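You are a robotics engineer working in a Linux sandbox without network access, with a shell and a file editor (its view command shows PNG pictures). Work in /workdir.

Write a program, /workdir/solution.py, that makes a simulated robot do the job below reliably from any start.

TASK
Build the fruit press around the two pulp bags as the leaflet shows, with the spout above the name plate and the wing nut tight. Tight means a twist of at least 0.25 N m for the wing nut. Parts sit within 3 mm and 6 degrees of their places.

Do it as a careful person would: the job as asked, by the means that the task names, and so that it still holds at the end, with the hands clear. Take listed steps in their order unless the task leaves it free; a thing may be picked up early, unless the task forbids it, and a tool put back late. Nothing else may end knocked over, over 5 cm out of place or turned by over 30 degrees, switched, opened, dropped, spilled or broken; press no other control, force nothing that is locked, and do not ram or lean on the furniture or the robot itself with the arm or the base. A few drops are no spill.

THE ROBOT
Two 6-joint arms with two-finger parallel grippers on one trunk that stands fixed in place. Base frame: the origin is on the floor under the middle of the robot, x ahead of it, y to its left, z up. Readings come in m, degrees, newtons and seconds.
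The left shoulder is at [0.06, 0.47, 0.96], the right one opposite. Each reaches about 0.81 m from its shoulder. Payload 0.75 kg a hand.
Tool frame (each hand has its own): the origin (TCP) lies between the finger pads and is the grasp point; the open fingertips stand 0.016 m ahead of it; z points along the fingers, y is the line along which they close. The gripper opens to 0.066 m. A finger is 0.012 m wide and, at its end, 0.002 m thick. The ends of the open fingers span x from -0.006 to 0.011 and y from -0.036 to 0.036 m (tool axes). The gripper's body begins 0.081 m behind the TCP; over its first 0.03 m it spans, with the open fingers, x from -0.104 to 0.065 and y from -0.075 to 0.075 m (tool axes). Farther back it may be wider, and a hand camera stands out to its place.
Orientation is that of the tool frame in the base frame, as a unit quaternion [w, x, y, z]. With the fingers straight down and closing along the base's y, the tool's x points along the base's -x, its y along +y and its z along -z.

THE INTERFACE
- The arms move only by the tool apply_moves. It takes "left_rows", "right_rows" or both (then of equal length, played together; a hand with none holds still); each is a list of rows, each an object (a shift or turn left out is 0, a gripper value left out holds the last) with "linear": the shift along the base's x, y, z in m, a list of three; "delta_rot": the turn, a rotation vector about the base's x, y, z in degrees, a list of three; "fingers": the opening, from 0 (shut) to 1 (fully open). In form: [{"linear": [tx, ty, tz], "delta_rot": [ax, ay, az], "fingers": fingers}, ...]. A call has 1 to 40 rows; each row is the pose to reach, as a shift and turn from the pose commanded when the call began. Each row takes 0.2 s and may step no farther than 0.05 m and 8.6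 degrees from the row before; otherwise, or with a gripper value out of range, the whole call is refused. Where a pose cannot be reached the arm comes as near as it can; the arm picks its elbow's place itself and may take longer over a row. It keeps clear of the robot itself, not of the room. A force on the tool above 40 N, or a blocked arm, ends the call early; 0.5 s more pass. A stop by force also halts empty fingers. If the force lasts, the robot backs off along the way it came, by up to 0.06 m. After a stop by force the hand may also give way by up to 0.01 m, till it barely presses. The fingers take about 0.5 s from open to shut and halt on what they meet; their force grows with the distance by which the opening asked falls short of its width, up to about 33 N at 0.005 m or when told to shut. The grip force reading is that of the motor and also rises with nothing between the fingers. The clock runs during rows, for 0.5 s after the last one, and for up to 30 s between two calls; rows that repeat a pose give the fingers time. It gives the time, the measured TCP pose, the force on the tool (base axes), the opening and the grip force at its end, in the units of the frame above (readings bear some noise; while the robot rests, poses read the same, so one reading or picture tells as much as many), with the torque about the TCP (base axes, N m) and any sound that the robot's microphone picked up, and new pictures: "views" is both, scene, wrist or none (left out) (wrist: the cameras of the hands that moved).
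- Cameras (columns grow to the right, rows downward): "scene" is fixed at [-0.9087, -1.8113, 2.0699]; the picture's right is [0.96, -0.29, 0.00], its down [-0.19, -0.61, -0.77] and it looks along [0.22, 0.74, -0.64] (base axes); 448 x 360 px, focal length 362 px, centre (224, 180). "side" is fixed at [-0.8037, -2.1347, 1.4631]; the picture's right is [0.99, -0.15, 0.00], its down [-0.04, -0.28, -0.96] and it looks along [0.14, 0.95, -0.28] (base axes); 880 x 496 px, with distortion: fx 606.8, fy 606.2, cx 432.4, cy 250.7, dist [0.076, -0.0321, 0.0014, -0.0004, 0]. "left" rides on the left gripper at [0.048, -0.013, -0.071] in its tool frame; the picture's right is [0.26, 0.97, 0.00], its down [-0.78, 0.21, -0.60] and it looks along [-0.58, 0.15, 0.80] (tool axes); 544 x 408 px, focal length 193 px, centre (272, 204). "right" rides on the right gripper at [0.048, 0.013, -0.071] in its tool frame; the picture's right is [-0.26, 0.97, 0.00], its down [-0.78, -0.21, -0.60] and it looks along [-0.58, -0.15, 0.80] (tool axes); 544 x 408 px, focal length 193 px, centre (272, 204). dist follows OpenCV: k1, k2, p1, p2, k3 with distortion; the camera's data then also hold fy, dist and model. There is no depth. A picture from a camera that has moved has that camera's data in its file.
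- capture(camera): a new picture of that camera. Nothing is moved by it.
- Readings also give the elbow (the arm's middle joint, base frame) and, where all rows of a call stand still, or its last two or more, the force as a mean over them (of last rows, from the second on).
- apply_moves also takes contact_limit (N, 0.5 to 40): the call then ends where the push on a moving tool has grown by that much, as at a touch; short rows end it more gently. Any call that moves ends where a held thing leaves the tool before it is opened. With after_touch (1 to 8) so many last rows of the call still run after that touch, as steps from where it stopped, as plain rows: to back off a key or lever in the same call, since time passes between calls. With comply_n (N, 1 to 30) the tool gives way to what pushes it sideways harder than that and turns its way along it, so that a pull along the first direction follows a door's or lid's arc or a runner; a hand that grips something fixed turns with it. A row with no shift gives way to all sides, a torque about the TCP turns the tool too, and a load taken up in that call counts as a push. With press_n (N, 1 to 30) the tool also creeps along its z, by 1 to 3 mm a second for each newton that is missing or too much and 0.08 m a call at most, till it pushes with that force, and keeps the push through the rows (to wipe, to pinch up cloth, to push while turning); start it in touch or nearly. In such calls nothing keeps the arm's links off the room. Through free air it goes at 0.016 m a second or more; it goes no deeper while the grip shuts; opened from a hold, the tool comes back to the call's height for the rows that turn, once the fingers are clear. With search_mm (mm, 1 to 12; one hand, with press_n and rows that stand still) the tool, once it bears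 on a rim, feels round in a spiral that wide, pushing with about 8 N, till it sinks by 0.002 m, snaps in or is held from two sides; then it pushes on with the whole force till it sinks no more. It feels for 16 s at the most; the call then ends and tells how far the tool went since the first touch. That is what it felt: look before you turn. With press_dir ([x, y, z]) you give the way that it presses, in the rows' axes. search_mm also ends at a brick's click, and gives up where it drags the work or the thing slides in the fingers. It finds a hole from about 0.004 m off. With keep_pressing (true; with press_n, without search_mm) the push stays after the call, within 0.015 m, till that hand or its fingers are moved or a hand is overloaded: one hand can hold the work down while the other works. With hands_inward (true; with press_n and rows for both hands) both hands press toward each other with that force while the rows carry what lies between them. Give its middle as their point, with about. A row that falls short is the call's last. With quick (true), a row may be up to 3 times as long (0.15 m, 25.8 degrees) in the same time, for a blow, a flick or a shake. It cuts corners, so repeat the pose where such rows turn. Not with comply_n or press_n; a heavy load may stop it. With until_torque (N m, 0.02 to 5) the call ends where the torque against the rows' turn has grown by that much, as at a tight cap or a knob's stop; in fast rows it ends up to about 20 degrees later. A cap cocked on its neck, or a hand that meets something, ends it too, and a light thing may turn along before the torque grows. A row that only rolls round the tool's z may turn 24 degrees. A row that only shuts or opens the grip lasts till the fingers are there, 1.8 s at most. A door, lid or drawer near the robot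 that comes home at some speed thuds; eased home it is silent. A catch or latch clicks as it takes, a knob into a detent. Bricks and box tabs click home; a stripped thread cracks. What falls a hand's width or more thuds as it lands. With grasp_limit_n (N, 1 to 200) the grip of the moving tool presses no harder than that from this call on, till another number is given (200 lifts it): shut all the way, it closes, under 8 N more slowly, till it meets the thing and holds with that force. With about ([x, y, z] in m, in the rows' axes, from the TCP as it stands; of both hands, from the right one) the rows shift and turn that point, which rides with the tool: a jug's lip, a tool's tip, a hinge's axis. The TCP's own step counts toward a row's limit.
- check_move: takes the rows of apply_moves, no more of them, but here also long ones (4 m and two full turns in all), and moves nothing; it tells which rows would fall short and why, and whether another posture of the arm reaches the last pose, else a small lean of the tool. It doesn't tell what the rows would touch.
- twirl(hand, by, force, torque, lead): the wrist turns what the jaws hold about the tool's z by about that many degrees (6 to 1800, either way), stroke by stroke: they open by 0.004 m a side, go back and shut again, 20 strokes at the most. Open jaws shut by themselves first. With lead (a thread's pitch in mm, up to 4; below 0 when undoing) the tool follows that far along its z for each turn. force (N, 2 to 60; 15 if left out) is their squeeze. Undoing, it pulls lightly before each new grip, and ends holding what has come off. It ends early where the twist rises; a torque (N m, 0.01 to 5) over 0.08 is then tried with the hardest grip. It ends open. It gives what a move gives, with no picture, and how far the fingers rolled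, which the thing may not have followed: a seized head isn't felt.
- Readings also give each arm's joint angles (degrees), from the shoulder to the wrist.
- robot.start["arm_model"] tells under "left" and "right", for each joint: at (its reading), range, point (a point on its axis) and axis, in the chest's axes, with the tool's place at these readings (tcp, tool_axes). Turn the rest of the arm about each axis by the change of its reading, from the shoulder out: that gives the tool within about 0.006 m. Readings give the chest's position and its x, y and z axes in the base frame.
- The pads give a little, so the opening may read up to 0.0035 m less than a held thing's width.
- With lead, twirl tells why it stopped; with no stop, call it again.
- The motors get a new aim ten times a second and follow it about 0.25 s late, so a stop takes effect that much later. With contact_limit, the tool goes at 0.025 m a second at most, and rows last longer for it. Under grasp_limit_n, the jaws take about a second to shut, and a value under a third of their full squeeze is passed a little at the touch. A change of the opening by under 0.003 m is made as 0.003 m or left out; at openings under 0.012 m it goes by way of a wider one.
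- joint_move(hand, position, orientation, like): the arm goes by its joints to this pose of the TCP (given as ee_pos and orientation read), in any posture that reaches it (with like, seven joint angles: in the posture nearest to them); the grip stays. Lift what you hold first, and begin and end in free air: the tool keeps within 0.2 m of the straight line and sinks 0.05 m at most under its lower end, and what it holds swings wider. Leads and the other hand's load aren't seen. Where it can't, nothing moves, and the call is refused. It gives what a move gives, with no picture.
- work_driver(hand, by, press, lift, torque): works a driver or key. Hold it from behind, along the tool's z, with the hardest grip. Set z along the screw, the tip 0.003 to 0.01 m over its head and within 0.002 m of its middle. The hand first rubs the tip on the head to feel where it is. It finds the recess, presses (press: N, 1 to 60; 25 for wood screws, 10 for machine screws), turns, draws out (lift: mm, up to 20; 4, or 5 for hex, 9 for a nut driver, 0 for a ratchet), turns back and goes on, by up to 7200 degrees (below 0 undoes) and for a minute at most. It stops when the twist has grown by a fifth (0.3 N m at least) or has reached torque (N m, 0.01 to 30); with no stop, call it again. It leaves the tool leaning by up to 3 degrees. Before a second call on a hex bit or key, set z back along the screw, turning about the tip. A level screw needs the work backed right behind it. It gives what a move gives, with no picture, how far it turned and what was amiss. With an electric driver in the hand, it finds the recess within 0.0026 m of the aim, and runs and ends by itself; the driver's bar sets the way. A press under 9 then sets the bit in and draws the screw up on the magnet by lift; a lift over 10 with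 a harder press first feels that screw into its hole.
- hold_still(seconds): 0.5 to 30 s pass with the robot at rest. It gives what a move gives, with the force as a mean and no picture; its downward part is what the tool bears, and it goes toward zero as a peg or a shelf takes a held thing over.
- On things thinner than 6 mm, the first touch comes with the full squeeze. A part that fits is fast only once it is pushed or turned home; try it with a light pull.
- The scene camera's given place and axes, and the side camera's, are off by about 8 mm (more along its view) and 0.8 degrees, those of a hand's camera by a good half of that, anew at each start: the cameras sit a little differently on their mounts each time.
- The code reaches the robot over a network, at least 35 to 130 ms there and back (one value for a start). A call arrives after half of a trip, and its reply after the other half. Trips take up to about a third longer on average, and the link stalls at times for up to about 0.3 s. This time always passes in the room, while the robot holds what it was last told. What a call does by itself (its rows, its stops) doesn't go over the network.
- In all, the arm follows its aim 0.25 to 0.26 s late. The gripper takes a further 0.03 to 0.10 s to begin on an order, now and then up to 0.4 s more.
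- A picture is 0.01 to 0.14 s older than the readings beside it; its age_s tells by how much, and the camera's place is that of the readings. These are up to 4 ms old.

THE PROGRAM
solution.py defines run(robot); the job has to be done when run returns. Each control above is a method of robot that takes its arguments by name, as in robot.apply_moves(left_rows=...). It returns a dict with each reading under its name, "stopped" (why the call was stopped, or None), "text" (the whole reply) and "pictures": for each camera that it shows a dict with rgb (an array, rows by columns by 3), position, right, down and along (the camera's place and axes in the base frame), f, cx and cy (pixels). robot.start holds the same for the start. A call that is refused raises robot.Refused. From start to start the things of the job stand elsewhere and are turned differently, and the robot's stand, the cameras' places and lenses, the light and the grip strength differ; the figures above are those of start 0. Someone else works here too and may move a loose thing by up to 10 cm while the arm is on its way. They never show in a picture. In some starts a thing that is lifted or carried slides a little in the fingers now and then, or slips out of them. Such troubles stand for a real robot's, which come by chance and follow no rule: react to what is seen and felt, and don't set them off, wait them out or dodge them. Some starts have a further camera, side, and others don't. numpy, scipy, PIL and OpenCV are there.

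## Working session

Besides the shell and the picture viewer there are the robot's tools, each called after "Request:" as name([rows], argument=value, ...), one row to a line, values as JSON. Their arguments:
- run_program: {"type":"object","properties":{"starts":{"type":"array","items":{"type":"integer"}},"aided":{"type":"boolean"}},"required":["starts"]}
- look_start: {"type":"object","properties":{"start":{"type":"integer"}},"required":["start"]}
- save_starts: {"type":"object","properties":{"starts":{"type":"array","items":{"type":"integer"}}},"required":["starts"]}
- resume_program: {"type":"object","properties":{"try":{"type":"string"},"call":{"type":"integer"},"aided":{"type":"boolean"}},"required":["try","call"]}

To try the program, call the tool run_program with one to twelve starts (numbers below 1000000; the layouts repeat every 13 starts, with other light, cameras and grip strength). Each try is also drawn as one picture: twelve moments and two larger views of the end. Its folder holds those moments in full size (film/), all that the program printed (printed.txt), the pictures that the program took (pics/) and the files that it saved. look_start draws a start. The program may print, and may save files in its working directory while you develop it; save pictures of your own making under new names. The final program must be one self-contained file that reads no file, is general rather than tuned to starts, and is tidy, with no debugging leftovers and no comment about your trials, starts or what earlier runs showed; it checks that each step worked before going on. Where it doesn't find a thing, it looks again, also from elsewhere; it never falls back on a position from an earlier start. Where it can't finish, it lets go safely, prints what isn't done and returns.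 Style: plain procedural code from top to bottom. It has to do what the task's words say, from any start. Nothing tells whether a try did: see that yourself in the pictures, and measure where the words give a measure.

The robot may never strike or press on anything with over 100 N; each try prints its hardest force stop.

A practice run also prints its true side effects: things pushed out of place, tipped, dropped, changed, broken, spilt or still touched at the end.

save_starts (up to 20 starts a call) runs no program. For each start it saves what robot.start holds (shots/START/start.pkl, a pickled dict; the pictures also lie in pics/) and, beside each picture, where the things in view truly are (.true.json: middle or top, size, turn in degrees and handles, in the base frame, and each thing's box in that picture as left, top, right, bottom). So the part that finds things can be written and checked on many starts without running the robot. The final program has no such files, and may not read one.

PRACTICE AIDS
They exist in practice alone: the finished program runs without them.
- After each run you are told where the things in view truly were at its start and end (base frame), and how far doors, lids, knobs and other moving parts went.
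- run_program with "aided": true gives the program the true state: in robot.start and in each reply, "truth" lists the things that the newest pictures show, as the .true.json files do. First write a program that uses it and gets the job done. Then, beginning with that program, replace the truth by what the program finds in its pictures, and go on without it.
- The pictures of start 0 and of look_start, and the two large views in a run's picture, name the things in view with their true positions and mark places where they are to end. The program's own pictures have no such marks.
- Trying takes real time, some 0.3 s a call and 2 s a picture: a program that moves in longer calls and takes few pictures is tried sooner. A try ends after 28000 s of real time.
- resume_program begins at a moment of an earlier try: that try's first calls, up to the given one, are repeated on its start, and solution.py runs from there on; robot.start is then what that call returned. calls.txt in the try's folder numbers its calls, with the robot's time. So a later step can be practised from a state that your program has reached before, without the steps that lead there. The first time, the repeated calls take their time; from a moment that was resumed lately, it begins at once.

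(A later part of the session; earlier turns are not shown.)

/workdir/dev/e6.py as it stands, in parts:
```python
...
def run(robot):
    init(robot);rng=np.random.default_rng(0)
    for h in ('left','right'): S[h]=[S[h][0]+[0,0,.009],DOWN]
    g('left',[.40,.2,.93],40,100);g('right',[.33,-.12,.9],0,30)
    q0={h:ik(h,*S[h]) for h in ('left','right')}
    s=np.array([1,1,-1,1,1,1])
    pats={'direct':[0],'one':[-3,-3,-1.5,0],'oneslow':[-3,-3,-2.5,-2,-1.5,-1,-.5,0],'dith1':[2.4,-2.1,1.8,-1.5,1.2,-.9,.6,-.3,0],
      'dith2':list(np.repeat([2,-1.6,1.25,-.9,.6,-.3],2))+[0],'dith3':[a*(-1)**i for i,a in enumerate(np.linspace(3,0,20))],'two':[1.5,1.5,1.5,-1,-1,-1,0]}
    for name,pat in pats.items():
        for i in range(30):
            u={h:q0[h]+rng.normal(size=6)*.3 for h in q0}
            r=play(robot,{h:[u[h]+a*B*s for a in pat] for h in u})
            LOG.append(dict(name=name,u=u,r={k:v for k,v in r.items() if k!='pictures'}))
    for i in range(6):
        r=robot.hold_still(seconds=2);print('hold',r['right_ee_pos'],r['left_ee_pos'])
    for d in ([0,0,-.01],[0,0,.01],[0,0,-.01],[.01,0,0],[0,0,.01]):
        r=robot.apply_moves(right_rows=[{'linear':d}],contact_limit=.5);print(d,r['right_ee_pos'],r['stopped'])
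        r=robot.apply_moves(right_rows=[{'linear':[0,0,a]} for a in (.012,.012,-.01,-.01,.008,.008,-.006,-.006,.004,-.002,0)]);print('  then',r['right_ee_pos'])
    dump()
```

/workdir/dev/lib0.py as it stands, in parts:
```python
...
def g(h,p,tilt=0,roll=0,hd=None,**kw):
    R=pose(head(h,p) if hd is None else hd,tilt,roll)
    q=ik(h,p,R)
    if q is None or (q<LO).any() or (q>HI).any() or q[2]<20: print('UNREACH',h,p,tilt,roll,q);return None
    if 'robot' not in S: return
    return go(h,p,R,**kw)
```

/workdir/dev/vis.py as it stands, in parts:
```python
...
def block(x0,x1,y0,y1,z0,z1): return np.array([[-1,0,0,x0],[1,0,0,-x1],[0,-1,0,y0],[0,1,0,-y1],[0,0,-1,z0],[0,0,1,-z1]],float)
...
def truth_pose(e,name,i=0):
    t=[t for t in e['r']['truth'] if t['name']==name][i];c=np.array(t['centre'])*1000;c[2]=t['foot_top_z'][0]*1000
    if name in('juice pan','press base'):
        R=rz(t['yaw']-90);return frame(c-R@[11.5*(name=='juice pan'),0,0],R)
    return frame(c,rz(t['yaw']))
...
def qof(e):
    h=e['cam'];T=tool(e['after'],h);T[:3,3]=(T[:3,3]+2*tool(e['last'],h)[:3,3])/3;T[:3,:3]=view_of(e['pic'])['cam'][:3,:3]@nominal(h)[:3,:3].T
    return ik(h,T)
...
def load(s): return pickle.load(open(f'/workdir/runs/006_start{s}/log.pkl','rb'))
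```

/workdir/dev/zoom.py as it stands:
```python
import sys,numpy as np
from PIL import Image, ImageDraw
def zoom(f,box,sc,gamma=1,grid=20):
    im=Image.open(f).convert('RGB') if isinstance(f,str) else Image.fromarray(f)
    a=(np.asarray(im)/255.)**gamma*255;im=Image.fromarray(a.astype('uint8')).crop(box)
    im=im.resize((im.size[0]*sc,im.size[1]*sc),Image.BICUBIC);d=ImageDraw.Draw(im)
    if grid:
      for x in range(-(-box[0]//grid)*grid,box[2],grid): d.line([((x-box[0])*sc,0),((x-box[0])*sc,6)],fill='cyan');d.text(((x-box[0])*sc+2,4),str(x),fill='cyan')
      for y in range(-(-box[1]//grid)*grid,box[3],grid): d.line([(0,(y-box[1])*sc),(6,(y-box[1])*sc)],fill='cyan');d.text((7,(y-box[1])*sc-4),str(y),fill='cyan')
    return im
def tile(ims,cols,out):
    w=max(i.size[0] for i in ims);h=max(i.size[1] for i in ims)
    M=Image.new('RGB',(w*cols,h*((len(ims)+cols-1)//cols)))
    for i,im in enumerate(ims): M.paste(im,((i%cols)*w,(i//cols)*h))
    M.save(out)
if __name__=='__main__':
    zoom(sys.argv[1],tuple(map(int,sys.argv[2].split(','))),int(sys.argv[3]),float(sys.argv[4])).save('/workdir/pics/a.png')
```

View /workdir/pics/a.png

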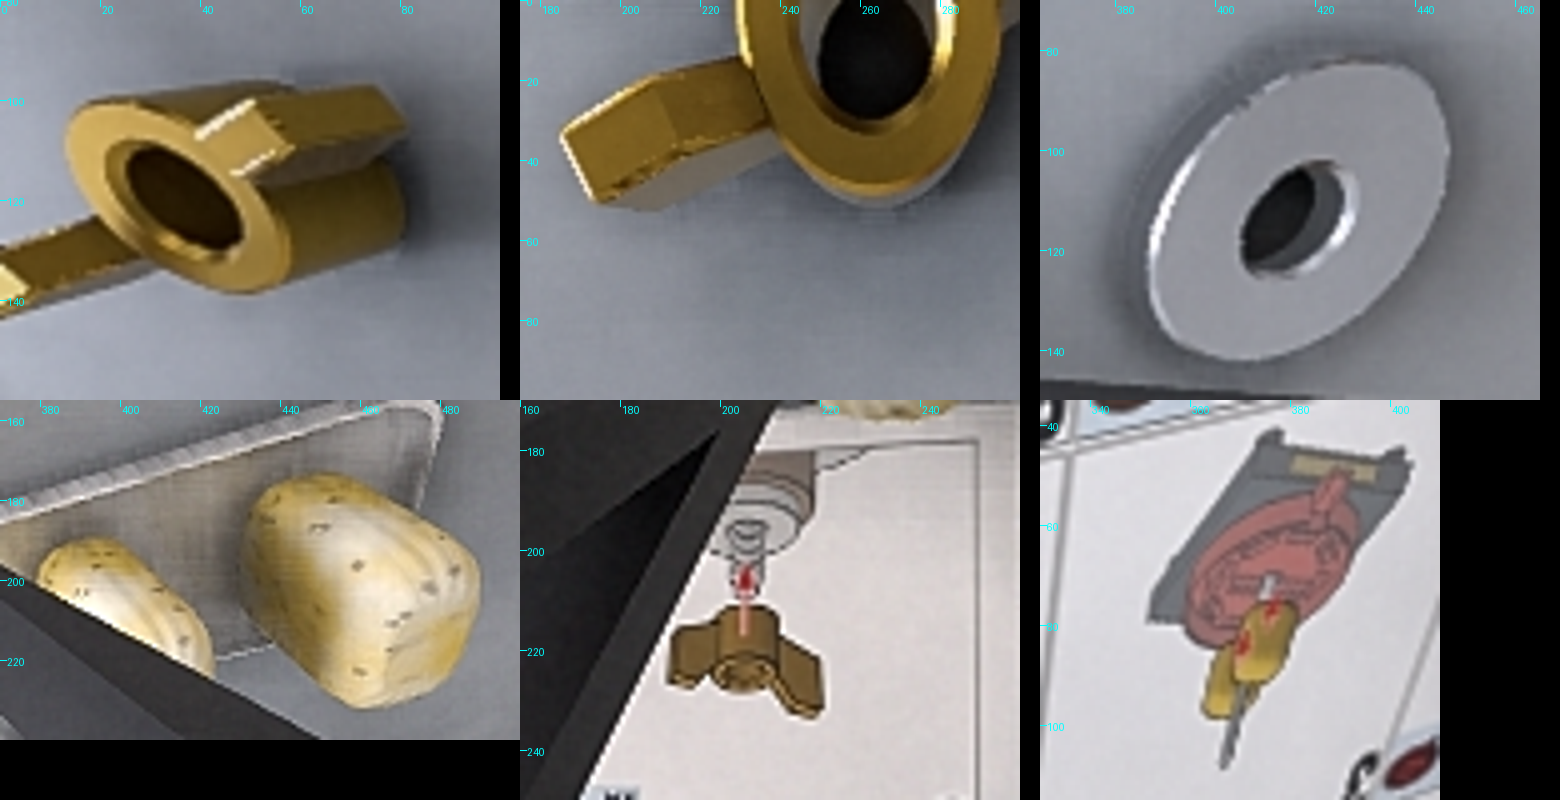

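```bash
mkdir -p /workdir/src; cd /workdir/src; cat > a_geo.py <<'E'
"""Builds the fruit press. Lengths are in mm, angles in degrees, poses are 4 x 4 matrices."""
import cv2
import numpy as np
from scipy.optimize import least_squares
from scipy.spatial import ConvexHull
from scipy.spatial.transform import Rotation

TABLE = 750.0
HANDS = ("left", "right")
STATE = {}


# ---------------------------------------------------------------- geometry

def turn(vector):
    return cv2.Rodrigues(np.radians(np.asarray(vector, float)))[0]


def rz(angle):
    return turn([0, 0, angle])


def ry(angle):
    return turn([0, angle, 0])


def frame(place=(0, 0, 0), axes=np.eye(3)):
    pose = np.eye(4)
    pose[:3, :3], pose[:3, 3] = axes, place
    return pose


def inv(pose):
    return frame(-pose[:3, :3].T @ pose[:3, 3], pose[:3, :3].T)


def apply(pose, points):
    return np.asarray(points) @ pose[:3, :3].T + pose[:3, 3]


def shifted(pose, shift):
    return frame(pose[:3, 3] + shift, pose[:3, :3])


def raised(pose, height):
    return shifted(pose, [0, 0, height])


def nudge(pose, step):
    return frame(pose[:3, 3] + step[:3], turn(step[3:]) @ pose[:3, :3])


def gap(pose, other):
    """The shift and turn that lead from other to pose."""
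    spin = Rotation.from_matrix(pose[:3, :3] @ other[:3, :3].T).as_rotvec(degrees=True)
    return np.r_[pose[:3, 3] - other[:3, 3], spin]


def size(vector):
    return float(np.linalg.norm(vector))


def apart(pose, other):
    """Distance as seen from above."""
    return size(pose[:2, 3] - other[:2, 3])


def bearing(vector):
    return float(np.degrees(np.arctan2(vector[1], vector[0])))


def yaw(pose):
    return bearing(pose[:3, 0])


def tilt(pose):
    return float(np.degrees(np.arccos(np.clip(pose[2, 2], -1, 1))))


def wrap(angle, period=360):
    return (angle + period / 2) % period - period / 2


def spread(pose, sigmas, about=None):
    """Covariance of a pose that may shift along and turn about the axes of the frame about."""
    about = frame(pose[:3, 3]) if about is None else about
    axes, lever = about[:3, :3].T, pose[:3, 3] - about[:3, 3]
    modes = np.block([[axes, np.zeros((3, 3))], [np.radians(np.cross(axes, lever)), axes]])
    return modes.T @ np.diag(np.square(sigmas)) @ modes


E
cat > b_arm.py <<'E'
# ---------------------------------------------------------------- arms

SIDE = {"left": -1, "right": 1}
SHOULDER = {"left": np.array([60, 470, 960.0]), "right": np.array([60, -470, 960.0])}
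UPPER_ARM, ELBOW_BEND, FOREARM, WRIST = 305.86, 11.227, 300.0, 199.7
LOWEST = np.array([-120, -60, 27, -100, 14, -170])
HIGHEST = np.array([120, 66, 160, 100, 120, 170])
FRICTION = np.array([0.3, 0.7, 0.45, 0.1, 0.1, 0.3])    # how far each joint trails its command
SAG = np.array([0, 0.15, 0.17, 0.8, 0.6, 0])            # degrees for each N m of weight
DOWN = np.diag([-1.0, 1, -1])
OPEN = 66.0


def links(hand, q):
    """The tool's pose, and a point and the axis of each joint."""
    side = SIDE[hand]
    waist = rz(side * q[0])
    fore = waist @ ry(q[1] + q[2])
    rolled = fore @ rz(side * q[3])
    axes = rolled @ ry(q[4]) @ rz(side * q[5])
    shoulder = SHOULDER[hand]
    elbow = shoulder + UPPER_ARM * (waist @ ry(q[1] + ELBOW_BEND))[:, 2]
    wrist = elbow + FOREARM * fore[:, 2]
    return (frame(wrist + WRIST * axes[:, 2], axes), [shoulder, shoulder, elbow, wrist, wrist, wrist],
            [side * waist[:, 2], waist[:, 1], waist[:, 1], side * fore[:, 2], rolled[:, 1], side * axes[:, 2]])


def solve(hand, pose):
    """Joint angles for a pose; the arm is stretched where the pose is too far."""
    side = SIDE[hand]
    wrist = pose[:3, 3] - WRIST * pose[:3, 2] - SHOULDER[hand]
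    bend = np.arccos(np.clip((wrist @ wrist - UPPER_ARM ** 2 - FOREARM ** 2) / (2 * UPPER_ARM * FOREARM), -1, 1))
    upper = np.arctan2(size(wrist[:2]), wrist[2]) - np.arctan2(FOREARM * np.sin(bend), UPPER_ARM + FOREARM * np.cos(bend))
    rest = (rz(bearing(wrist)) @ ry(np.degrees(upper + bend))).T @ pose[:3, :3]
    return np.array([side * bearing(wrist), np.degrees(upper) - ELBOW_BEND, np.degrees(bend) + ELBOW_BEND,
                     side * bearing(rest[:, 2]), tilt(rest), side * bearing([-rest[2, 0], rest[2, 1]])])


def sag(hand, q):
    """How far the arm's own weight pulls each joint off its command."""
    tool, points, axes = links(hand, q)
    shoulder, elbow, wrist = points[1:4]
    masses = [(0.79, shoulder + 0.68 * (elbow - shoulder), 2), (0.73, elbow + 0.62 * (wrist - elbow), 3),
              (0.72, wrist + 92 * tool[:3, 2] - 10 * tool[:3, 0], 6)]
    return SAG * [sum(np.cross(centre - points[j], [0, 0, -0.00981 * mass]) @ axes[j]
                      for mass, centre, borne_by in masses if j < borne_by) for j in range(6)]


def errors(hand, values=None):
    """The calibration of an arm: six joint offsets, then the shift and turn of its camera."""
    start = 12 * HANDS.index(hand)
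    return (STATE["values"] if values is None else values)[start:start + 12]


def motor_angles(hand, pose):
    return solve(hand, pose) - errors(hand)[:6]


def leeway(hand, pose):
    """How far inside their working ranges the joints are at a pose."""
    q = motor_angles(hand, pose)
    return min((q - LOWEST).min(), (HIGHEST - q).min())


def tool_pose(hand):
    """Where the tool truly is."""
    return links(hand, STATE[hand]["angles"] + errors(hand)[:6])[0]


def aim(hand):
    """Where the tool was last sent."""
    return links(hand, STATE[hand]["aim"] + errors(hand)[:6])[0]


def heading(hand, place):
    return bearing(np.asarray(place)[:2] - SHOULDER[hand][:2])


def leaning(toward, lean, roll=0):
    """Tool axes with the fingers pointing lean degrees off the vertical, toward a bearing."""
    return rz(toward) @ ry(-lean) @ DOWN @ rz(roll)


def take_readings(reply):
    STATE["reply"] = reply
    for hand in HANDS:
        axes = Rotation.from_quat(np.roll(reply[hand + "_orientation"], -1)).as_matrix()
        STATE[hand]["angles"] = solve(hand, frame(1000 * np.array(reply[hand + "_ee_pos"]), axes))
        STATE[hand]["opening"] = 1000 * reply[hand + "_opening"]


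def correct_command(hand, gain):
    """Brings the notion of the commanded pose into line with where the free arm rests."""
    arm = STATE[hand]
    miss = gap(links(hand, arm["angles"])[0], links(hand, arm["aim"])[0])
    if size(miss[:3]) > 8 or size(miss[3:]) > 2.5:
        gain = 1
    arm["command"] = nudge(arm["command"], gain * miss)


def send(hand, path, opening=None, gain=0.0, **options):
    """Plays a list of motor angles, one for each row."""
    arm = STATE[hand]
    while path:
        piece, path = path[:22], path[22:]
        poses = [links(hand, q - sag(hand, q))[0] for q in piece]
        steps = [gap(pose, arm["command"]) for pose in poses]
        rows = [{"linear": (step[:3] / 1000).tolist(), "delta_rot": step[3:].tolist()} for step in steps]
        if opening is not None:
            rows[0]["fingers"] = float(np.clip(opening / OPEN, 0, 1))
        take_readings(STATE["robot"].apply_moves(**{hand + "_rows": rows}, **options))
        arm["command"], arm["aim"] = poses[-1], piece[-1]
        if STATE["reply"]["stopped"]:
            arm["aim"] = arm["angles"]
            arm["command"] = links(hand, arm["angles"] - sag(hand, arm["angles"]) / 2)[0]
            return False
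    if gain:
        correct_command(hand, gain)
    return True


def route(hand, start, goal, pace):
    """Motor angles along a straight line, eased at both ends; pace is the longest step."""
    first, last = solve(hand, start), solve(hand, goal)
    swing = np.abs(last - first)
    spin = swing[5] + 0.5 * (swing[0] + swing[3] + swing[4])
    count = max(1, int(np.ceil(1.3 * max(size(goal[:3, 3] - start[:3, 3]) / pace, spin / 7))))
    while True:
        shares = np.linspace(0, 1, count + 1)
        shares -= 0.3 * np.sin(2 * np.pi * shares) / (2 * np.pi)
        poses = [frame(start[:3, 3] + share * (goal[:3, 3] - start[:3, 3]),
                       links(hand, first + share * (last - first))[0][:3, :3]) for share in shares]
        if max(size(gap(a, b)[3:]) for a, b in zip(poses, poses[1:])) < 7:
            return [motor_angles(hand, pose) for pose in poses]
        count += 1 + count // 6


def move(hand, *goals, pace=30.0, opening=None, free=True):
    """Moves the tool through poses, leading each joint by its friction. False if the arm was stopped."""
    path, start = [STATE[hand]["aim"]], aim(hand)
    for goal in goals:
        path += route(hand, start, goal, pace)[1:]
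        start = goal
    rows, lead = [path[0]], np.zeros(6)
    for before, q in zip(path, path[1:]):
        lead = np.clip(lead + 4 * (q - before), -1, 1)
        rows.append(q + lead * FRICTION)
    return send(hand, rows + [rows[-1], rows[-1], path[-1]], opening, 0.5 * free)


def settle(hand, goal, within=0.7, tries=4):
    """Shakes the joints free of their friction, till the tool rests that near to the goal."""
    if size(gap(goal, aim(hand))) > 4 and not move(hand, goal, pace=12):
        return False
    shake = np.linspace(2.4, 0, 13) * (-1) ** np.arange(13)
    q = motor_angles(hand, goal)
    for attempt in range(tries):
        if not send(hand, [q + a * FRICTION * [1, 1, -1, 1, 1, 1] for a in shake], gain=0.6 if attempt else 0.9):
            return False
        if size(gap(tool_pose(hand), goal)[:3] * [1, 1, 0.5]) < within:
            break
    return True


def fingers(hand, opening, **options):
    """Opens or shuts the jaws and gives the opening that they reach."""
    send(hand, [STATE[hand]["aim"]] * 6, opening, **options)
    return STATE[hand]["opening"]


E
cat > c_see.py <<'E'
# ---------------------------------------------------------------- shapes

# An edge is a row of point, direction, side and kind. On its side it is brighter or warmer, as its kind says.
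ANY, BRIGHT, WARM = 0, 1, 2
CHANNELS = np.float32([[0.6, 0.3, 0.1], [1, -0.2, -0.8]])


def line(a, b, side=(0, 0, 0), kind=ANY, step=3.0):
    a, b = np.array(a, float), np.array(b, float)
    count = max(2, int(size(b - a) / step))
    shares = (np.arange(count)[:, None] + 0.7) / (count + 0.4)
    return np.c_[a + shares * (b - a), np.tile(np.r_[(b - a) / size(b - a), side, kind], (count, 1))]


def circle(radius, z, outward=0, kind=ANY, count=48, notch=0):
    angles = np.radians(notch + (360 - 2 * notch) * (np.arange(count) + 0.5) / count)
    c, s, o = np.cos(angles), np.sin(angles), np.zeros(count)
    return np.c_[radius * c, radius * s, o + z, -s, c, o, outward * c, outward * s, o, o + kind]


def oblong(x0, x1, y0, y1, z, outward=0, kind=ANY):
    return np.vstack([line((x0, y0, z), (x1, y0, z), (0, -outward, 0), kind),
                      line((x0, y1, z), (x1, y1, z), (0, outward, 0), kind),
                      line((x0, y0, z), (x0, y1, z), (-outward, 0, 0), kind),
                      line((x1, y0, z), (x1, y1, z), (outward, 0, 0), kind)])


def placed(edges, pose):
    axes = pose[:3, :3].T
    return np.c_[apply(pose, edges[:, :3]), edges[:, 3:6] @ axes, edges[:, 6:9] @ axes, edges[:, 9]]


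def dots(radius, z, count=8):
    return circle(radius, z, count=count)[:, :3]


def box(x0, x1, y0, y1, z0, z1, bevel=0.0):
    """Corners of a box."""
    corners = np.array([(x, y, z) for x in (x0, x1) for y in (y0, y1) for z in (z0, z1)], float)
    inward = bevel * np.sign(corners.mean(0) - corners)
    return np.unique(np.vstack([corners + inward * (1 - axis) for axis in np.eye(3)]), axis=0)


def drum(radius, z0, z1, bevel=0.0, count=36):
    """Corners of an upright cylinder."""
    rims = {(radius - bevel, z0), (radius, z0 + bevel), (radius, z1 - bevel), (radius - bevel, z1)}
    return np.vstack([dots(r, z, count) for r, z in sorted(rims)])


def ring(inner, outer, z0, z1, count=16):
    """Corners of the convex pieces of a ring."""
    rims = np.array([dots(r, z, count) for r in (inner / np.cos(np.pi / count), outer) for z in (z0, z1)])
    return [np.vstack([rims[:, k - 1], rims[:, k]]) for k in range(count)]


def faces(corners):
    return np.unique(ConvexHull(corners).equations.round(4), axis=0)


def silhouette(corners, eye, kind):
    """The edges that bound a convex body as seen from the eye."""
    rays = corners - eye
    rays /= np.linalg.norm(rays, axis=1)[:, None]
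    ahead = rays.max(0) + rays.min(0)
    across = np.linalg.svd(ahead[None])[2][1:]
    flat = rays @ across.T / np.maximum(rays @ ahead / size(ahead), 0.02)[:, None]
    order = cv2.convexHull(flat.astype(np.float32), returnPoints=False)[:, 0]
    following = np.roll(order, -1)
    ends = np.r_[0, np.cumsum(np.linalg.norm(rays[following] - rays[order], axis=1))]
    count = int(np.clip(ends[-1] * 60, 24, 110))
    position = np.interp((np.arange(count) + 0.5) / count * ends[-1], ends, np.arange(len(ends)))
    a, b = corners[order[position.astype(int)]], corners[following[position.astype(int)]]
    points = a + (position % 1)[:, None] * (b - a)
    inward = np.cross(b - a, points - eye)
    inward *= np.sign((inward * (corners.mean(0) - points)).sum(1))[:, None]
    along, inward = [v / np.linalg.norm(v, axis=1)[:, None] for v in (b - a, inward)]
    return np.c_[points, along, inward, np.full(count, kind)]


def hidden(points, eye, bodies):
    """Which points lie behind the bodies, a list of parts with their poses."""
    covered = np.zeros(len(points), bool)
    for part, pose in bodies:
        local, local_eye = apply(inv(pose), points), apply(inv(pose), eye)
        for planes in part["solids"]:
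            a, b = local @ planes[:, :3].T + planes[:, 3] + 0.3, planes[:, :3] @ local_eye + planes[:, 3] + 0.3
            crossing = a / np.where(np.abs(a - b) < 1e-9, 1e-9, a - b)
            enter = np.where(a > 0, np.where(b > 0, 2, crossing), 0).max(1)
            leave = np.where((a <= 0) & (b > 0), crossing, 1).min(1)
            covered |= enter < leave
    return covered


def shape(name, edges=(), lumps=(), solids=(), spots=(), turns=0):
    """A part: its fixed edges, convex lumps whose outlines show, further solids that hide things,
    spots with their tints, and how many turns about z look nearly alike (0 if it is round)."""
    return {"name": name, "edges": np.vstack([np.zeros((0, 10)), *edges]), "lumps": lumps, "turns": turns,
            "solids": [faces(corners) for corners in [c for c, _ in lumps] + list(solids)],
            "corners": np.vstack([c for c, _ in lumps] + list(solids)), "spots": spots}


E
cat > e_vision.py <<'E'
# ---------------------------------------------------------------- seeing

FINGER = [np.array([(x, d, z) for x, z, depths in rims for d in depths], float) for rims in (
    [(9, 16.5, (0, 2)), (-3, 16.5, (0, 2)), (19, -37, (6, 26)), (-17, -37, (6, 26))],
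    [(19, -37, (6, 28)), (25, -43, (7, 28)), (27, -50, (8, 28)), (25, -56, (8, 28)), (19, -59, (9, 28)),
     (-23, -59, (9, 28)), (-23, -52, (8, 28)), (-17, -37, (6, 28))],
    [(x, z, (8.5, 28)) for x in (-21, 19) for z in (-59, -81)])]


def mount(hand, values=None):
    """The camera's pose in the tool frame."""
    side = SIDE[hand]
    right, along = np.array([-side * 0.2562, 0.9666, 0]), np.array([-0.577, -side * 0.153, 0.8023])
    return nudge(frame([48, 13 * side, -71], np.c_[right, np.cross(along, right), along]), errors(hand, values)[6:])


def camera_pose(hand, angles, values=None):
    return links(hand, angles + errors(hand, values)[:6])[0] @ mount(hand, values)


def project(view, points):
    local = apply(inv(view["camera"]), points)
    return view["centre"] + view["focal"] * local[..., :2] / np.maximum(local[..., 2:], 1)


def orient(view):
    """Sets a view's poses and the mask of its fingers by the present calibration."""
    view["camera"] = camera_pose(view["hand"], view["angles"])
    view["tool"] = view["camera"] @ inv(mount(view["hand"]))
    mask = np.zeros(view["image"].shape[:2], np.uint8)
    for side in (-1, 1):
        for corners in FINGER:
            pixels = project(view, apply(view["tool"], (corners + [0, view["opening"] / 2, 0]) * [1, side, 1]))
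            cv2.fillConvexPoly(mask, cv2.convexHull(pixels.clip(-9999, 9999).round().astype(np.int32)), 1)
    mask[[0, -1]] = mask[:, [0, -1]] = 1
    view["blind"] = cv2.dilate(mask, np.ones((7, 7))) > 0
    return view


def make_view(hand, picture, angles, opening):
    image = np.asarray(picture["rgb"], np.float32)
    view = orient({"hand": hand, "angles": angles, "opening": opening, "image": image, "focal": picture["f"],
                   "centre": np.array([picture["cx"], picture["cy"]]) - 0.5})
    logs = np.log(cv2.GaussianBlur(image, (0, 0), 1) + 8)
    tints = np.dstack([logs[..., 0] - logs[..., 1], logs[..., 1] - logs[..., 2], logs.mean(2)])
    upper = tints[:200][~view["blind"][:200]]
    cast = STATE[hand].setdefault("cast", np.median(upper[:, :2], 0))
    grey = upper[np.argsort(np.abs(upper[:, :2] - cast).sum(1))[:len(upper) // 3], 2]
    view["tints"] = tints - np.float32([*cast, np.percentile(grey, 60)])
    return view


def look(hand):
    take_readings(STATE["robot"].apply_moves(**{hand + "_rows": [{"linear": [0, 0, 0]}]}, views="wrist"))
    return make_view(hand, STATE["reply"]["pictures"][hand], STATE[hand]["angles"], STATE[hand]["opening"])


def cells(view, pixels):
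    """Rows and columns of pixels; those outside the picture fall on its blind border."""
    height, width = view["blind"].shape
    return (pixels[..., 1].clip(0, height - 1) + 0.5).astype(int), (pixels[..., 0].clip(0, width - 1) + 0.5).astype(int)


def seen_edges(view, part, pose, bodies=()):
    """The edges of a part that show in a view, with their pixels and normals."""
    eye = view["camera"][:3, 3]
    edges = np.vstack([part["edges"]] + [silhouette(c, apply(inv(pose), eye), kind) for c, kind in part["lumps"]])
    world = placed(edges, pose)
    pixels = project(view, world[:, :3])
    along, side = [project(view, world[:, :3] + 0.1 * world[:, k:k + 3]) - pixels for k in (3, 6)]
    normals = np.c_[along[:, 1], -along[:, 0]] / (np.linalg.norm(along, axis=1)[:, None] + 1e-12)
    normals *= np.where((normals * side).sum(1) < 0, -1, 1)[:, None]
    shown = ~view["blind"][cells(view, pixels)]
    shown[shown] = ~hidden(world[shown, :3], eye, [(part, pose), *bodies])
    return edges[shown], pixels[shown], normals[shown]


def nearest_edges(view, pixels, normals, kinds, reach):
    """How far along each normal the picture has a fitting edge, and how clear that edge is."""
    steps = np.arange(-reach - 1, reach + 1.01, 0.5)
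    profile = 0
    for aside in (-1, 0, 1):
        at = (pixels + aside * normals[:, ::-1] * [-1, 1])[:, None] + steps[:, None] * normals[:, None]
        profile += cv2.remap(view["image"], at.astype(np.float32), None, cv2.INTER_CUBIC, None, cv2.BORDER_REPLICATE) / 3
    slope = profile[:, 3:-1] - profile[:, 1:-3] + 0.5 * (profile[:, 4:] - profile[:, :-4])
    slope /= profile.mean((1, 2))[:, None, None] + 30
    rows = np.arange(len(pixels))
    strength = np.dstack([np.sqrt((slope ** 2).mean(2)), slope @ CHANNELS.T])[rows, :, kinds.astype(int)]
    before, here, after, steps = strength[:, :-2], strength[:, 1:-1], strength[:, 2:], steps[3:-3]
    peaks = (here > before) & (here >= after) & (here > 0.04)
    best = (peaks * np.sqrt(np.abs(here)) * np.exp(-(steps / reach) ** 2)).argmax(1)
    before, here, after, found = before[rows, best], here[rows, best], after[rows, best], peaks[rows, best]
    offsets = steps[best] + 0.25 * (before - after) / np.minimum(before - 2 * here + after, -1e-9)
    return np.where(found, offsets, 0), np.where(found, np.clip(here / 0.15, 0, 1), 0)


def tint_map(view, tint):
    """How well each pixel matches a tint, from 0 to 1."""
    if tint not in view:
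        mean, width = np.float32(tint).reshape(2, 3)
        view[tint] = 1 / (1 + (((view["tints"] - mean) / width) ** 2).sum(2) ** 2)
    return view[tint]


def tint_match(view, part, pose, bodies=()):
    """The share of a part's visible spots that have their tint."""
    matches = []
    for spots, tint in part["spots"]:
        points = apply(pose, spots)
        at = cells(view, project(view, points))
        shown = ~view["blind"][at] & ~hidden(points, view["camera"][:3, 3], [(part, pose), *bodies])
        matches += list(tint_map(view, tint)[at][shown])
    return (sum(matches) + 0.25) / (len(matches) + 0.5)


def refine(view, part, pose, guess, doubt, bodies=(), reaches=(5, 3, 2, 1.5)):
    """Draws a pose onto the picture's edges. Gives the pose, its merit from 0 to 1, and its information matrix."""
    prior, camera = np.linalg.inv(doubt), view["camera"]
    for reach in reaches:
        edges, pixels, normals = seen_edges(view, part, pose, bodies)
        if len(edges) < 8:
            return {"pose": pose, "merit": 0.0, "information": 0 * prior}
        offsets, clarity = nearest_edges(view, pixels, normals, edges[:, 9], reach)
        for _ in range(3):
            points = apply(pose, edges[:, :3])
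            misses = ((project(view, points) - pixels) * normals).sum(1) - offsets
            local = apply(inv(camera), points)
            pull = np.c_[normals, -(normals * local[:, :2]).sum(1) / local[:, 2]] * view["focal"] / local[:, 2:]
            pull = pull @ camera[:3, :3].T
            rows = np.c_[pull, np.radians(np.cross(points - pose[:3, 3], pull))]
            weights = clarity / (1 + (4 * misses / reach) ** 2)
            information = rows.T @ (rows * weights[:, None])
            pose = nudge(pose, -np.linalg.solve(information + prior, rows.T @ (weights * misses) + prior @ gap(pose, guess)))
    sharpness = (clarity * np.exp(-(misses / 0.9) ** 2)).sum() / (len(edges) + 10)
    return {"pose": pose, "merit": sharpness * np.sqrt(tint_match(view, part, pose, bodies)), "information": information}


def edge_maps(view, blur):
    """Nearness to an edge of each of twelve directions and three kinds, for each pixel."""
    if "slopes" not in view:
        smooth = cv2.GaussianBlur(view["image"], (0, 0), 0.8)
        scale = 0.48 * (cv2.GaussianBlur(smooth.mean(2), (0, 0), 3)[..., None] + 30)
        dx, dy = cv2.Sobel(smooth, -1, 1, 0) / scale, cv2.Sobel(smooth, -1, 0, 1) / scale
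        xx, xy, yy, kx, ky = (dx * dx).mean(2), (dx * dy).mean(2), (dy * dy).mean(2), dx @ CHANNELS.T, dy @ CHANNELS.T
        view["slopes"] = []
        for c, s in np.float32([(np.cos(a), np.sin(a)) for a in np.arange(12) * np.pi / 6]):
            power = np.abs(c * c * xx + 2 * c * s * xy + s * s * yy)
            kinds = np.dstack([np.sqrt(power) - np.sqrt(np.abs(xx + yy - power)), c * kx + s * ky - np.abs(c * ky - s * kx)])
            view["slopes"].append((255 * kinds.clip(0, 1)).astype(np.uint8))
    if blur not in view:
        view[blur] = np.array([cv2.GaussianBlur(cv2.dilate(m, np.ones((blur, blur))), (0, 0), blur / 2) for m in view["slopes"]])
        view[blur][:, view["blind"]] = 70
    return view[blur]


def tint_scores(view, spots, places, axes):
    """For many poses at once, how well the spots match their tints."""
    scores = [np.zeros((len(places), 1))]
    for points, tint in spots:
        at = cells(view, project(view, places[:, None] + points @ axes.transpose(0, 2, 1)))
        scores.append(np.where(view["blind"][at], 0.3, tint_map(view, tint)[at]))
    return np.hstack(scores).mean(1)


def fit(view, part, guess, doubt, bodies=(), count=2500):
    """The best pose of a part near a guess whose covariance is doubt."""
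    edges, _, normals = seen_edges(view, part, guess, bodies)
    if len(edges) < 8:
        return refine(view, part, guess, guess, doubt, bodies)
    chosen = np.linspace(0, len(edges) - 1, min(len(edges), 100)).astype(int)
    points, kinds = edges[chosen, :3], edges[chosen, 9].astype(int)
    directions = np.round(np.arctan2(normals[chosen, 1], normals[chosen, 0]) * 6 / np.pi).astype(int) % 12
    spots = [(p[~hidden(apply(guess, p), view["camera"][:3, 3], [(part, guess), *bodies])], tint) for p, tint in part["spots"]]
    random, root = np.random.default_rng(0), np.linalg.cholesky(doubt)
    draws = random.normal(size=(count, 6)) * np.linspace(0.1, 1.4, count)[:, None] ** 0.5
    for blur, scatter in ((7, 0.3), (7, 0.15), (3, 0.08), (3, 0)):
        steps = draws @ root.T
        places = guess[:3, 3] + steps[:, :3]
        axes = Rotation.from_rotvec(steps[:, 3:], degrees=True).as_matrix() @ guess[:3, :3]
        rows, columns = cells(view, project(view, places[:, None] + points @ axes.transpose(0, 2, 1)))
        scores = edge_maps(view, blur)[directions, rows, columns, kinds].mean(1) / 255
        scores += 0.3 * tint_scores(view, spots, places, axes) - 0.002 * (draws ** 2).sum(1)
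        draws = draws[np.argsort(-scores)]
        if scatter:
            draws = np.repeat(draws[:30], 25, 0) + scatter * random.normal(size=(750, 6))
    starts = [nudge(guess, root @ draws[0]), nudge(guess, root @ draws[8]), guess]
    return max((refine(view, part, start, guess, doubt, bodies) for start in starts), key=lambda found: found["merit"])


def sweep(view, part, rest, keep=5):
    """Likely poses of a part anywhere in a view. rest gives its height and the way it lies."""
    random = np.random.default_rng(0)
    count = 120000 if part["turns"] else 50000
    pixels = random.uniform(size=(count, 2)) * view["blind"].shape[::-1]
    rays = np.c_[(pixels - view["centre"]) / view["focal"], np.ones(count)] @ view["camera"][:3, :3].T
    rays = rays[~view["blind"][cells(view, pixels)] & (rays[:, 2] < -0.4 * np.linalg.norm(rays, axis=1))]
    eye = view["camera"][:3, 3]
    places = eye + rays * ((apply(rest, part["spots"][0][0])[:, 2].mean() - eye[2]) / rays[:, 2:])
    places[:, 2] = rest[2, 3]
    places = places[(places[:, 0] > 170) & (places[:, 0] < 830) & (np.abs(places[:, 1]) < 800)]
    if len(places) == 0:
        return []
    spins = random.uniform(0, 360 * bool(part["turns"]), (len(places), 1)) * [0, 0, 1]
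    axes = Rotation.from_rotvec(spins, degrees=True).as_matrix() @ rest[:3, :3]
    scores = tint_scores(view, part["spots"], places, axes)
    best = np.argsort(-scores)[:max(1500, min(30000, int((scores > 0.5).sum())))]
    places, axes, scores = places[best], axes[best].transpose(0, 2, 1), scores[best]
    above = apply(inv(rest), [0, 0, 1e4])
    edges = np.vstack([part["edges"]] + [silhouette(corners, above, kind) for corners, kind in part["lumps"]])
    edges = edges[~hidden(edges[:, :3], above, [(part, frame())])]
    edges = edges[np.linspace(0, len(edges) - 1, 48).astype(int)]
    points = places[:, None] + edges[:, :3] @ axes
    pixels = project(view, points)
    along = project(view, points + edges[:, 3:6] @ axes) - pixels
    directions = np.round(np.arctan2(along[..., 0], -along[..., 1]) * 6 / np.pi).astype(int) % 12
    scores *= edge_maps(view, 3)[(directions, *cells(view, pixels), ANY)].mean(1)
    poses = []
    while len(poses) < keep and scores.max() > 20:
        k = scores.argmax()
        poses.append(frame(places[k], axes[k].T))
        scores[np.linalg.norm(places - places[k], axis=1) < max(20, 0.5 * np.ptp(part["corners"][:, 1]))] = 0
    return poses


def detect(view, part, rest, keep=4, bodies=(), level=0.4):
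    """Fits of a part anywhere in a view, the best first. level is the doubt about the camera's tilt."""
    found = []
    for pose in sweep(view, part, rest, keep):
        doubt = spread(pose, [5, 5, 0.5, 0.1, 0.1, 7 if part["turns"] else 0.1])
        doubt += spread(pose, [0, 0, 0, level, level, 0])
        ray = np.r_[pose[:3, 3] - view["camera"][:3, 3], 0, 0, 0]
        doubt += np.outer(ray, ray) * (0.015 * level) ** 2
        best = fit(view, part, pose, doubt, bodies, 1200)
        if part["turns"] > 2 and best["merit"] > 0.15:
            others = [best["pose"] @ frame(axes=rz(360 * k / part["turns"])) for k in range(part["turns"])]
            best = max((refine(view, part, other, other, doubt, bodies) for other in others), key=lambda f: f["merit"])
        found.append(best)
    found.sort(key=lambda f: -f["merit"])
    return [f for k, f in enumerate(found) if all(apart(f["pose"], g["pose"]) > 20 for g in found[:k])]


E
cat > d_parts.py <<'E'
# ---------------------------------------------------------------- the parts

# Tints are log red/green, log green/blue and log brightness against the table, then the width of each.
RED = (0.93, 0.08, -0.7, 0.4, 0.2, 0.9)
IRON = (0.0, -0.02, -0.8, 0.07, 0.08, 0.45)
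STEEL = (0.02, 0.0, 0.1, 0.08, 0.08, 0.8)
YELLOW = (0.2, 0.6, -0.2, 0.2, 0.45, 0.9)
PULP = (0.11, 0.42, 0.1, 0.09, 0.33, 0.6)
BEECH = (0.22, 0.34, -0.1, 0.12, 0.18, 0.7)
OAK = (0.31, 0.36, -0.4, 0.13, 0.17, 0.6)
WALNUT = (0.28, 0.21, -0.7, 0.13, 0.13, 0.55)
BRASS = (0.25, 0.95, -0.3, 0.2, 0.6, 1.0)

DECK, SPINDLE_TOP = 32.0, 202.0             # heights on the base
FLOOR, SLOT_FLOOR, SLOT_RADIUS = 16.0, 4.0, 49.1    # measures of the pan

BASE = shape(
    "base", turns=4,
    edges=[line((80.1, -45, 14.3), (80.1, 45, 14.3), (0, 0, 1), WARM), line((80.1, -45, 29), (80.1, 45, 29), (0, 0, -1), WARM),
           line((80.1, -45.5, 15), (80.1, -45.5, 28), (0, 1, 0), WARM), line((80.1, 45.5, 15), (80.1, 45.5, 28), (0, -1, 0), WARM),
           oblong(-8, 8, -8, 8, 48)],
    lumps=[(box(-80, 80, -80, 80, 12, DECK, 2.5), ANY), (np.vstack([drum(5.6, 48, 197, count=16), dots(4, SPINDLE_TOP, 16)]), ANY)],
    solids=[box(-8, 8, -8, 8, DECK, 48)],
    spots=[(np.vstack([dots(95, DECK, 4), dots(68, DECK)]), IRON), (line((80.2, -44, 21.5), (80.2, 44, 21.5), step=14)[:, :3], YELLOW)])

SLOT_EDGES = np.vstack([oblong(43.6, 54.65, -15.55, 15.55, FLOOR, 1, BRIGHT), line((58, -15.5, FLOOR), (58, 15.5, FLOOR), (-1, 0, 0), BRIGHT)])
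PAN = shape(
    "pan", turns=8,
    edges=[placed(SLOT_EDGES, frame(axes=rz(45 * k))) for k in range(8)]
    + [oblong(-8.5, 8.5, -8.5, 8.5, FLOOR, 1, BRIGHT), circle(75, 21, -1, ANY, 90, 8), circle(72.45, 21, 1, BRIGHT, 90, 8),
       circle(75, 0, -1, WARM, 60, 10), oblong(-2.5, 2.5, 9.6, 39.7, 25.6), oblong(-2.5, 2.5, -39.7, -9.6, 25.6),
       line((76, 10.6, 12), (98, 10.6, 12), (0, -1, 0), WARM), line((76, -10.6, 12), (98, -10.6, 12), (0, 1, 0), WARM)],
    solids=[drum(75, 0, 4), drum(57, 0, FLOOR, count=16), box(-2.5, 2.5, 9.6, 39.7, 0, 25.6), box(-2.5, 2.5, -39.7, -9.6, 0, 25.6)]
    + ring(72, 75, 0, 19.8),
    spots=[(np.vstack([dots(28, FLOOR, 4), dots(66, 18), [(x, y, 10) for x in (84, 92) for y in (-4, 4)]]), RED)])


def pillow():
    directions = np.vstack([dots(np.cos(a), np.sin(a), 24) for a in np.radians(np.arange(-82.5, 90, 15))])
    return directions / ((np.abs(directions) ** 3.5).sum(1) ** (1 / 3.5))[:, None] * [28, 14.5, 27] + [0, 0, 27]


BAG = shape("pulp bag", turns=2, lumps=[(pillow(), WARM)],
            spots=[(np.array([(x, y, 51.0) for x in (-19, -7, 7, 19) for y in (-8, 8)]), PULP)])

STAVE = shape("stave", turns=2, lumps=[(box(-15, 15, -5, 5, 0, 85, 0.8), WARM)], edges=[oblong(-14.6, 14.6, -4.6, 4.6, 84.7)],
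              spots=[(np.array([(x, y, z) for x in (-10, 0, 10) for y, z in ((0, 85), (-5, 70), (5, 70), (-5, 30), (5, 30))]), BEECH)])

RACK_SLOTS = [frame([x, y, 6]) for y in (-28, 28) for x in (-78, -26, 26, 78)]
RACK = shape("rack", turns=2, lumps=[(box(-102, 102, -40, 40, 0, 26), ANY)])
FULL_RACK = shape("rack of staves", turns=2, lumps=RACK["lumps"] + [(apply(slot, STAVE["corners"]), WARM) for slot in RACK_SLOTS],
                  spots=[(np.array([apply(slot, [x, 0, 85]) for slot in RACK_SLOTS for x in (-8, 8)]), BEECH)])

HOOP = shape("hoop", edges=[circle(60.1, 16, count=72), circle(45.5, 16, count=60), circle(60, 0, count=60)],
             solids=ring(45.5, 60.3, 13.5, 16) + ring(57, 60.3, 0, 16), spots=[(dots(53, 16), STEEL)])

PLATE = shape("pressing plate", lumps=[(drum(42, 0, 12, 0.8), WARM)], solids=[drum(16.8, 0, 30)],
              edges=[circle(6.5, 29.8, 1, BRIGHT, 20), circle(16.8, 29.8, count=36)],
              spots=[(dots(33, 12), OAK), (dots(12, 30, 4), OAK)])

SPACER = shape("spacer", lumps=[(drum(24, 0, 18, 0.8), WARM)], edges=[circle(6.5, 17.8, 1, BRIGHT, 24)],
               spots=[(dots(17, 18), WALNUT)])

WASHER = shape("washer", lumps=[(drum(20, 0, 8, 0.5), ANY)], edges=[circle(6.5, 7.8, 1, BRIGHT, 24)], spots=[(dots(13, 8), STEEL)])

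NUT = shape("wing nut", turns=2, lumps=[(drum(12, 0, 24, 0.5), WARM)], edges=[circle(6.5, 23.8, 1, BRIGHT, 24)], spots=[(dots(9.5, 24), BRASS)])


E
cat > /workdir/dev/off.py <<'E'
"""offline harness: loads the program's source into this namespace"""
import glob,pickle,sys,time
for _f in sorted(glob.glob('/workdir/src/[a-y]_*.py')): exec(compile(open(_f).read(),_f,'exec'))
from zoom import zoom,tile
np.set_printoptions(precision=2,suppress=True,linewidth=170)
def reset(): STATE.clear();STATE.update(values=np.zeros(24),left={},right={},sightings=[],marks=[],known={})
def draw(view,items,box=None,sc=3,gamma=.8,out=None):
    from PIL import ImageDraw
    pts=[seen_edges(view,*it)[1] for it in items];U=np.vstack(pts+[np.zeros((0,2))])
    if box is None: box=(max(0,int(U[:,0].min())-14),max(0,int(U[:,1].min())-14),min(544,int(U[:,0].max())+14),min(408,int(U[:,1].max())+14)) if len(U) else (0,0,544,408)
    if out: sc=max(1,int(min(out[0]/(box[2]-box[0]),out[1]/(box[3]-box[1]))))
    im=zoom(view['image'].astype(np.uint8),box,sc,gamma,40);d=ImageDraw.Draw(im)
    for P,col in zip(pts,['lime','cyan','yellow','magenta','white','blue']*9):
        for x,y in (P+.5-box[:2])*sc: d.rectangle([x-(sc>1),y-(sc>1),x,y],fill=col)
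    return im
E
cd /workdir/dev; cat > t1.py <<'E'
import vis
from off import *
C={'right':pickle.load(open('c4.pkl','rb')),'left':pickle.load(open('c3.pkl','rb'))};ims=[]
for s in (0,3,5,8):
    reset();L=vis.load(s)
    for h in HANDS: errors(h)[:]=np.r_[C[h][s][0],gap(C[h][s][1],mount(h))]
    for part,nm,z,tn in ((PAN,'pan',0,'juice pan'),(BASE,'base',0,'press base'),(HOOP,'hoop',0,'basket hoop'),(BAG,'bags',4,'pulp bag'),(FULL_RACK,'rack',0,''),(PLATE,'plate',0,'pressing plate'),(SPACER,'spacer',0,'spacer block'),(WASHER,'spacer',0,''),(NUT,'plate',0,'')):
        e=[e for e in L if e['name']==nm][-1];t=time.time();v=make_view(e['cam'],e['pic'],vis.qof(e),e['after'][e['cam']+'_opening']*1000)
        F=detect(v,part,frame([0,0,750+z]));Ts=[vis.truth_pose(e,tn,i) for i in range(sum(t['name']==tn for t in e['r']['truth']))]
        print(s,part['name'],np.round([f['merit'] for f in F],2),min((gap(F[0]['pose'],T) for T in Ts),key=lambda g:size(g[:3])) if Ts and F else '',round(time.time()-t,1))
        if s in(3,8): ims.append(draw(v,[(part,f['pose']) for f in F[:1]],out=(300,300)).resize((270,250)))
tile(ims,6,'../pics/a.png')
E
python t1.py
```

```text
0 pan [0.72 0.09 0.09 0.05] [ 0.5   1.53 -0.15 -0.05  0.08 -0.78] 1.1
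0 base [0.82 0.13 0.12 0.11] [  0.53   1.48  -1.2   -0.03  -0.04 -90.25] 0.5
0 hoop [0.72 0.22 0.2  0.16] [-0.15 -0.18  0.21  0.06 -0.07 72.  ] 0.6
0 pulp bag [0.42 0.17] [-2.3   1.68  0.43  0.03  0.04 -1.62] 0.3
0 rack of staves [0.64 0.52 0.51 0.44]  0.7
0 pressing plate [0.79 0.1  0.07] [-1.22 -0.15  0.53 -0.23 -0.47 75.  ] 0.4
0 spacer [0.6  0.52 0.19 0.16] [ -1.55   0.12  -0.52   0.06  -0.09 106.  ] 0.3
0 washer [0.46 0.27 0.21 0.16]  0.5
0 wing nut [0.45 0.23 0.08]  0.3
3 pan [0.61 0.16 0.12 0.1 ] [-1.28 -0.23  0.23 -0.3   0.07 -0.52] 1.0
3 base [0.74 0.21 0.2  0.14] [ 0.22 -0.8  -1.69 -0.05 -0.1  -0.6 ] 0.7
3 hoop [0.79 0.26 0.23 0.22] [ 0.48  0.24  0.68  0.04  0.04 88.  ] 0.7
3 pulp bag [0.28 0.2  0.09] [ -1.63  -1.9    0.01   0.05   0.05 167.74] 0.3
3 rack of staves [0.62 0.54 0.5  0.2 ]  0.6
3 pressing plate [0.76 0.14 0.12 0.11] [-3.76 -3.27 -0.43  0.04 -0.27 79.  ] 0.4
3 spacer [0.52 0.16 0.07 0.04] [-2.32 -1.04 -0.96 -0.03 -0.02 91.  ] 0.4
3 washer [0.44 0.13 0.08 0.06]  0.5
3 wing nut [0.27 0.13 0.1 ]  0.4
5 pan [0.51 0.1  0.08 0.07] [ 3.36 -0.84  0.19  0.31 -0.07  0.72] 0.8
5 base [0.77 0.4  0.18 0.16] [-2.94 -0.32 -1.27  0.1  -0.09 -0.62] 0.8
5 hoop [0.64 0.27 0.23 0.19] [ 1.58 -1.16  1.   -0.1  -0.07 67.  ] 0.6
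5 pulp bag [0.32 0.24] [  4.97  -2.41   0.47   0.05  -0.02 175.91] 0.4
5 rack of staves [0.57 0.55 0.5  0.28]  0.6
5 pressing plate [0.8  0.28 0.25 0.17] [-3.91 -2.32  0.48 -0.19 -0.43 66.  ] 0.4
5 spacer [0.59 0.56] [-2.55 -1.98 -0.53 -0.03  0.   69.  ] 0.4
5 washer [0.24 0.23 0.23 0.21]  0.4
5 wing nut [0.39 0.22 0.14 0.12]  0.3
8 pan [0.58 0.1  0.08 0.07] [-0.25 -0.45 -0.28 -0.13  0.07 -0.14] 0.9
8 base [0.73 0.14 0.12 0.07] [ -4.47  -0.74  -2.48   0.15   0.52 179.45] 0.6
8 hoop [0.68 0.18 0.17 0.15] [-1.18  1.3  -1.48  0.04  0.06 55.  ] 0.7
8 pulp bag [0.42 0.15] [ -5.55   0.76   0.53   0.06   0.01 176.85] 0.3
8 rack of staves [0.63 0.53 0.46 0.12]  0.6
8 pressing plate [0.8] [-7.41 -3.37 -0.34 -0.   -0.27 87.  ] 0.2
8 spacer [0.64 0.1  0.03] [-4.46 -1.73 -1.31 -0.04 -0.05 84.  ] 0.2
8 washer [0.14 0.14 0.14 0.09]  0.4
8 wing nut [0.22 0.08 0.07 0.04]  0.3
```

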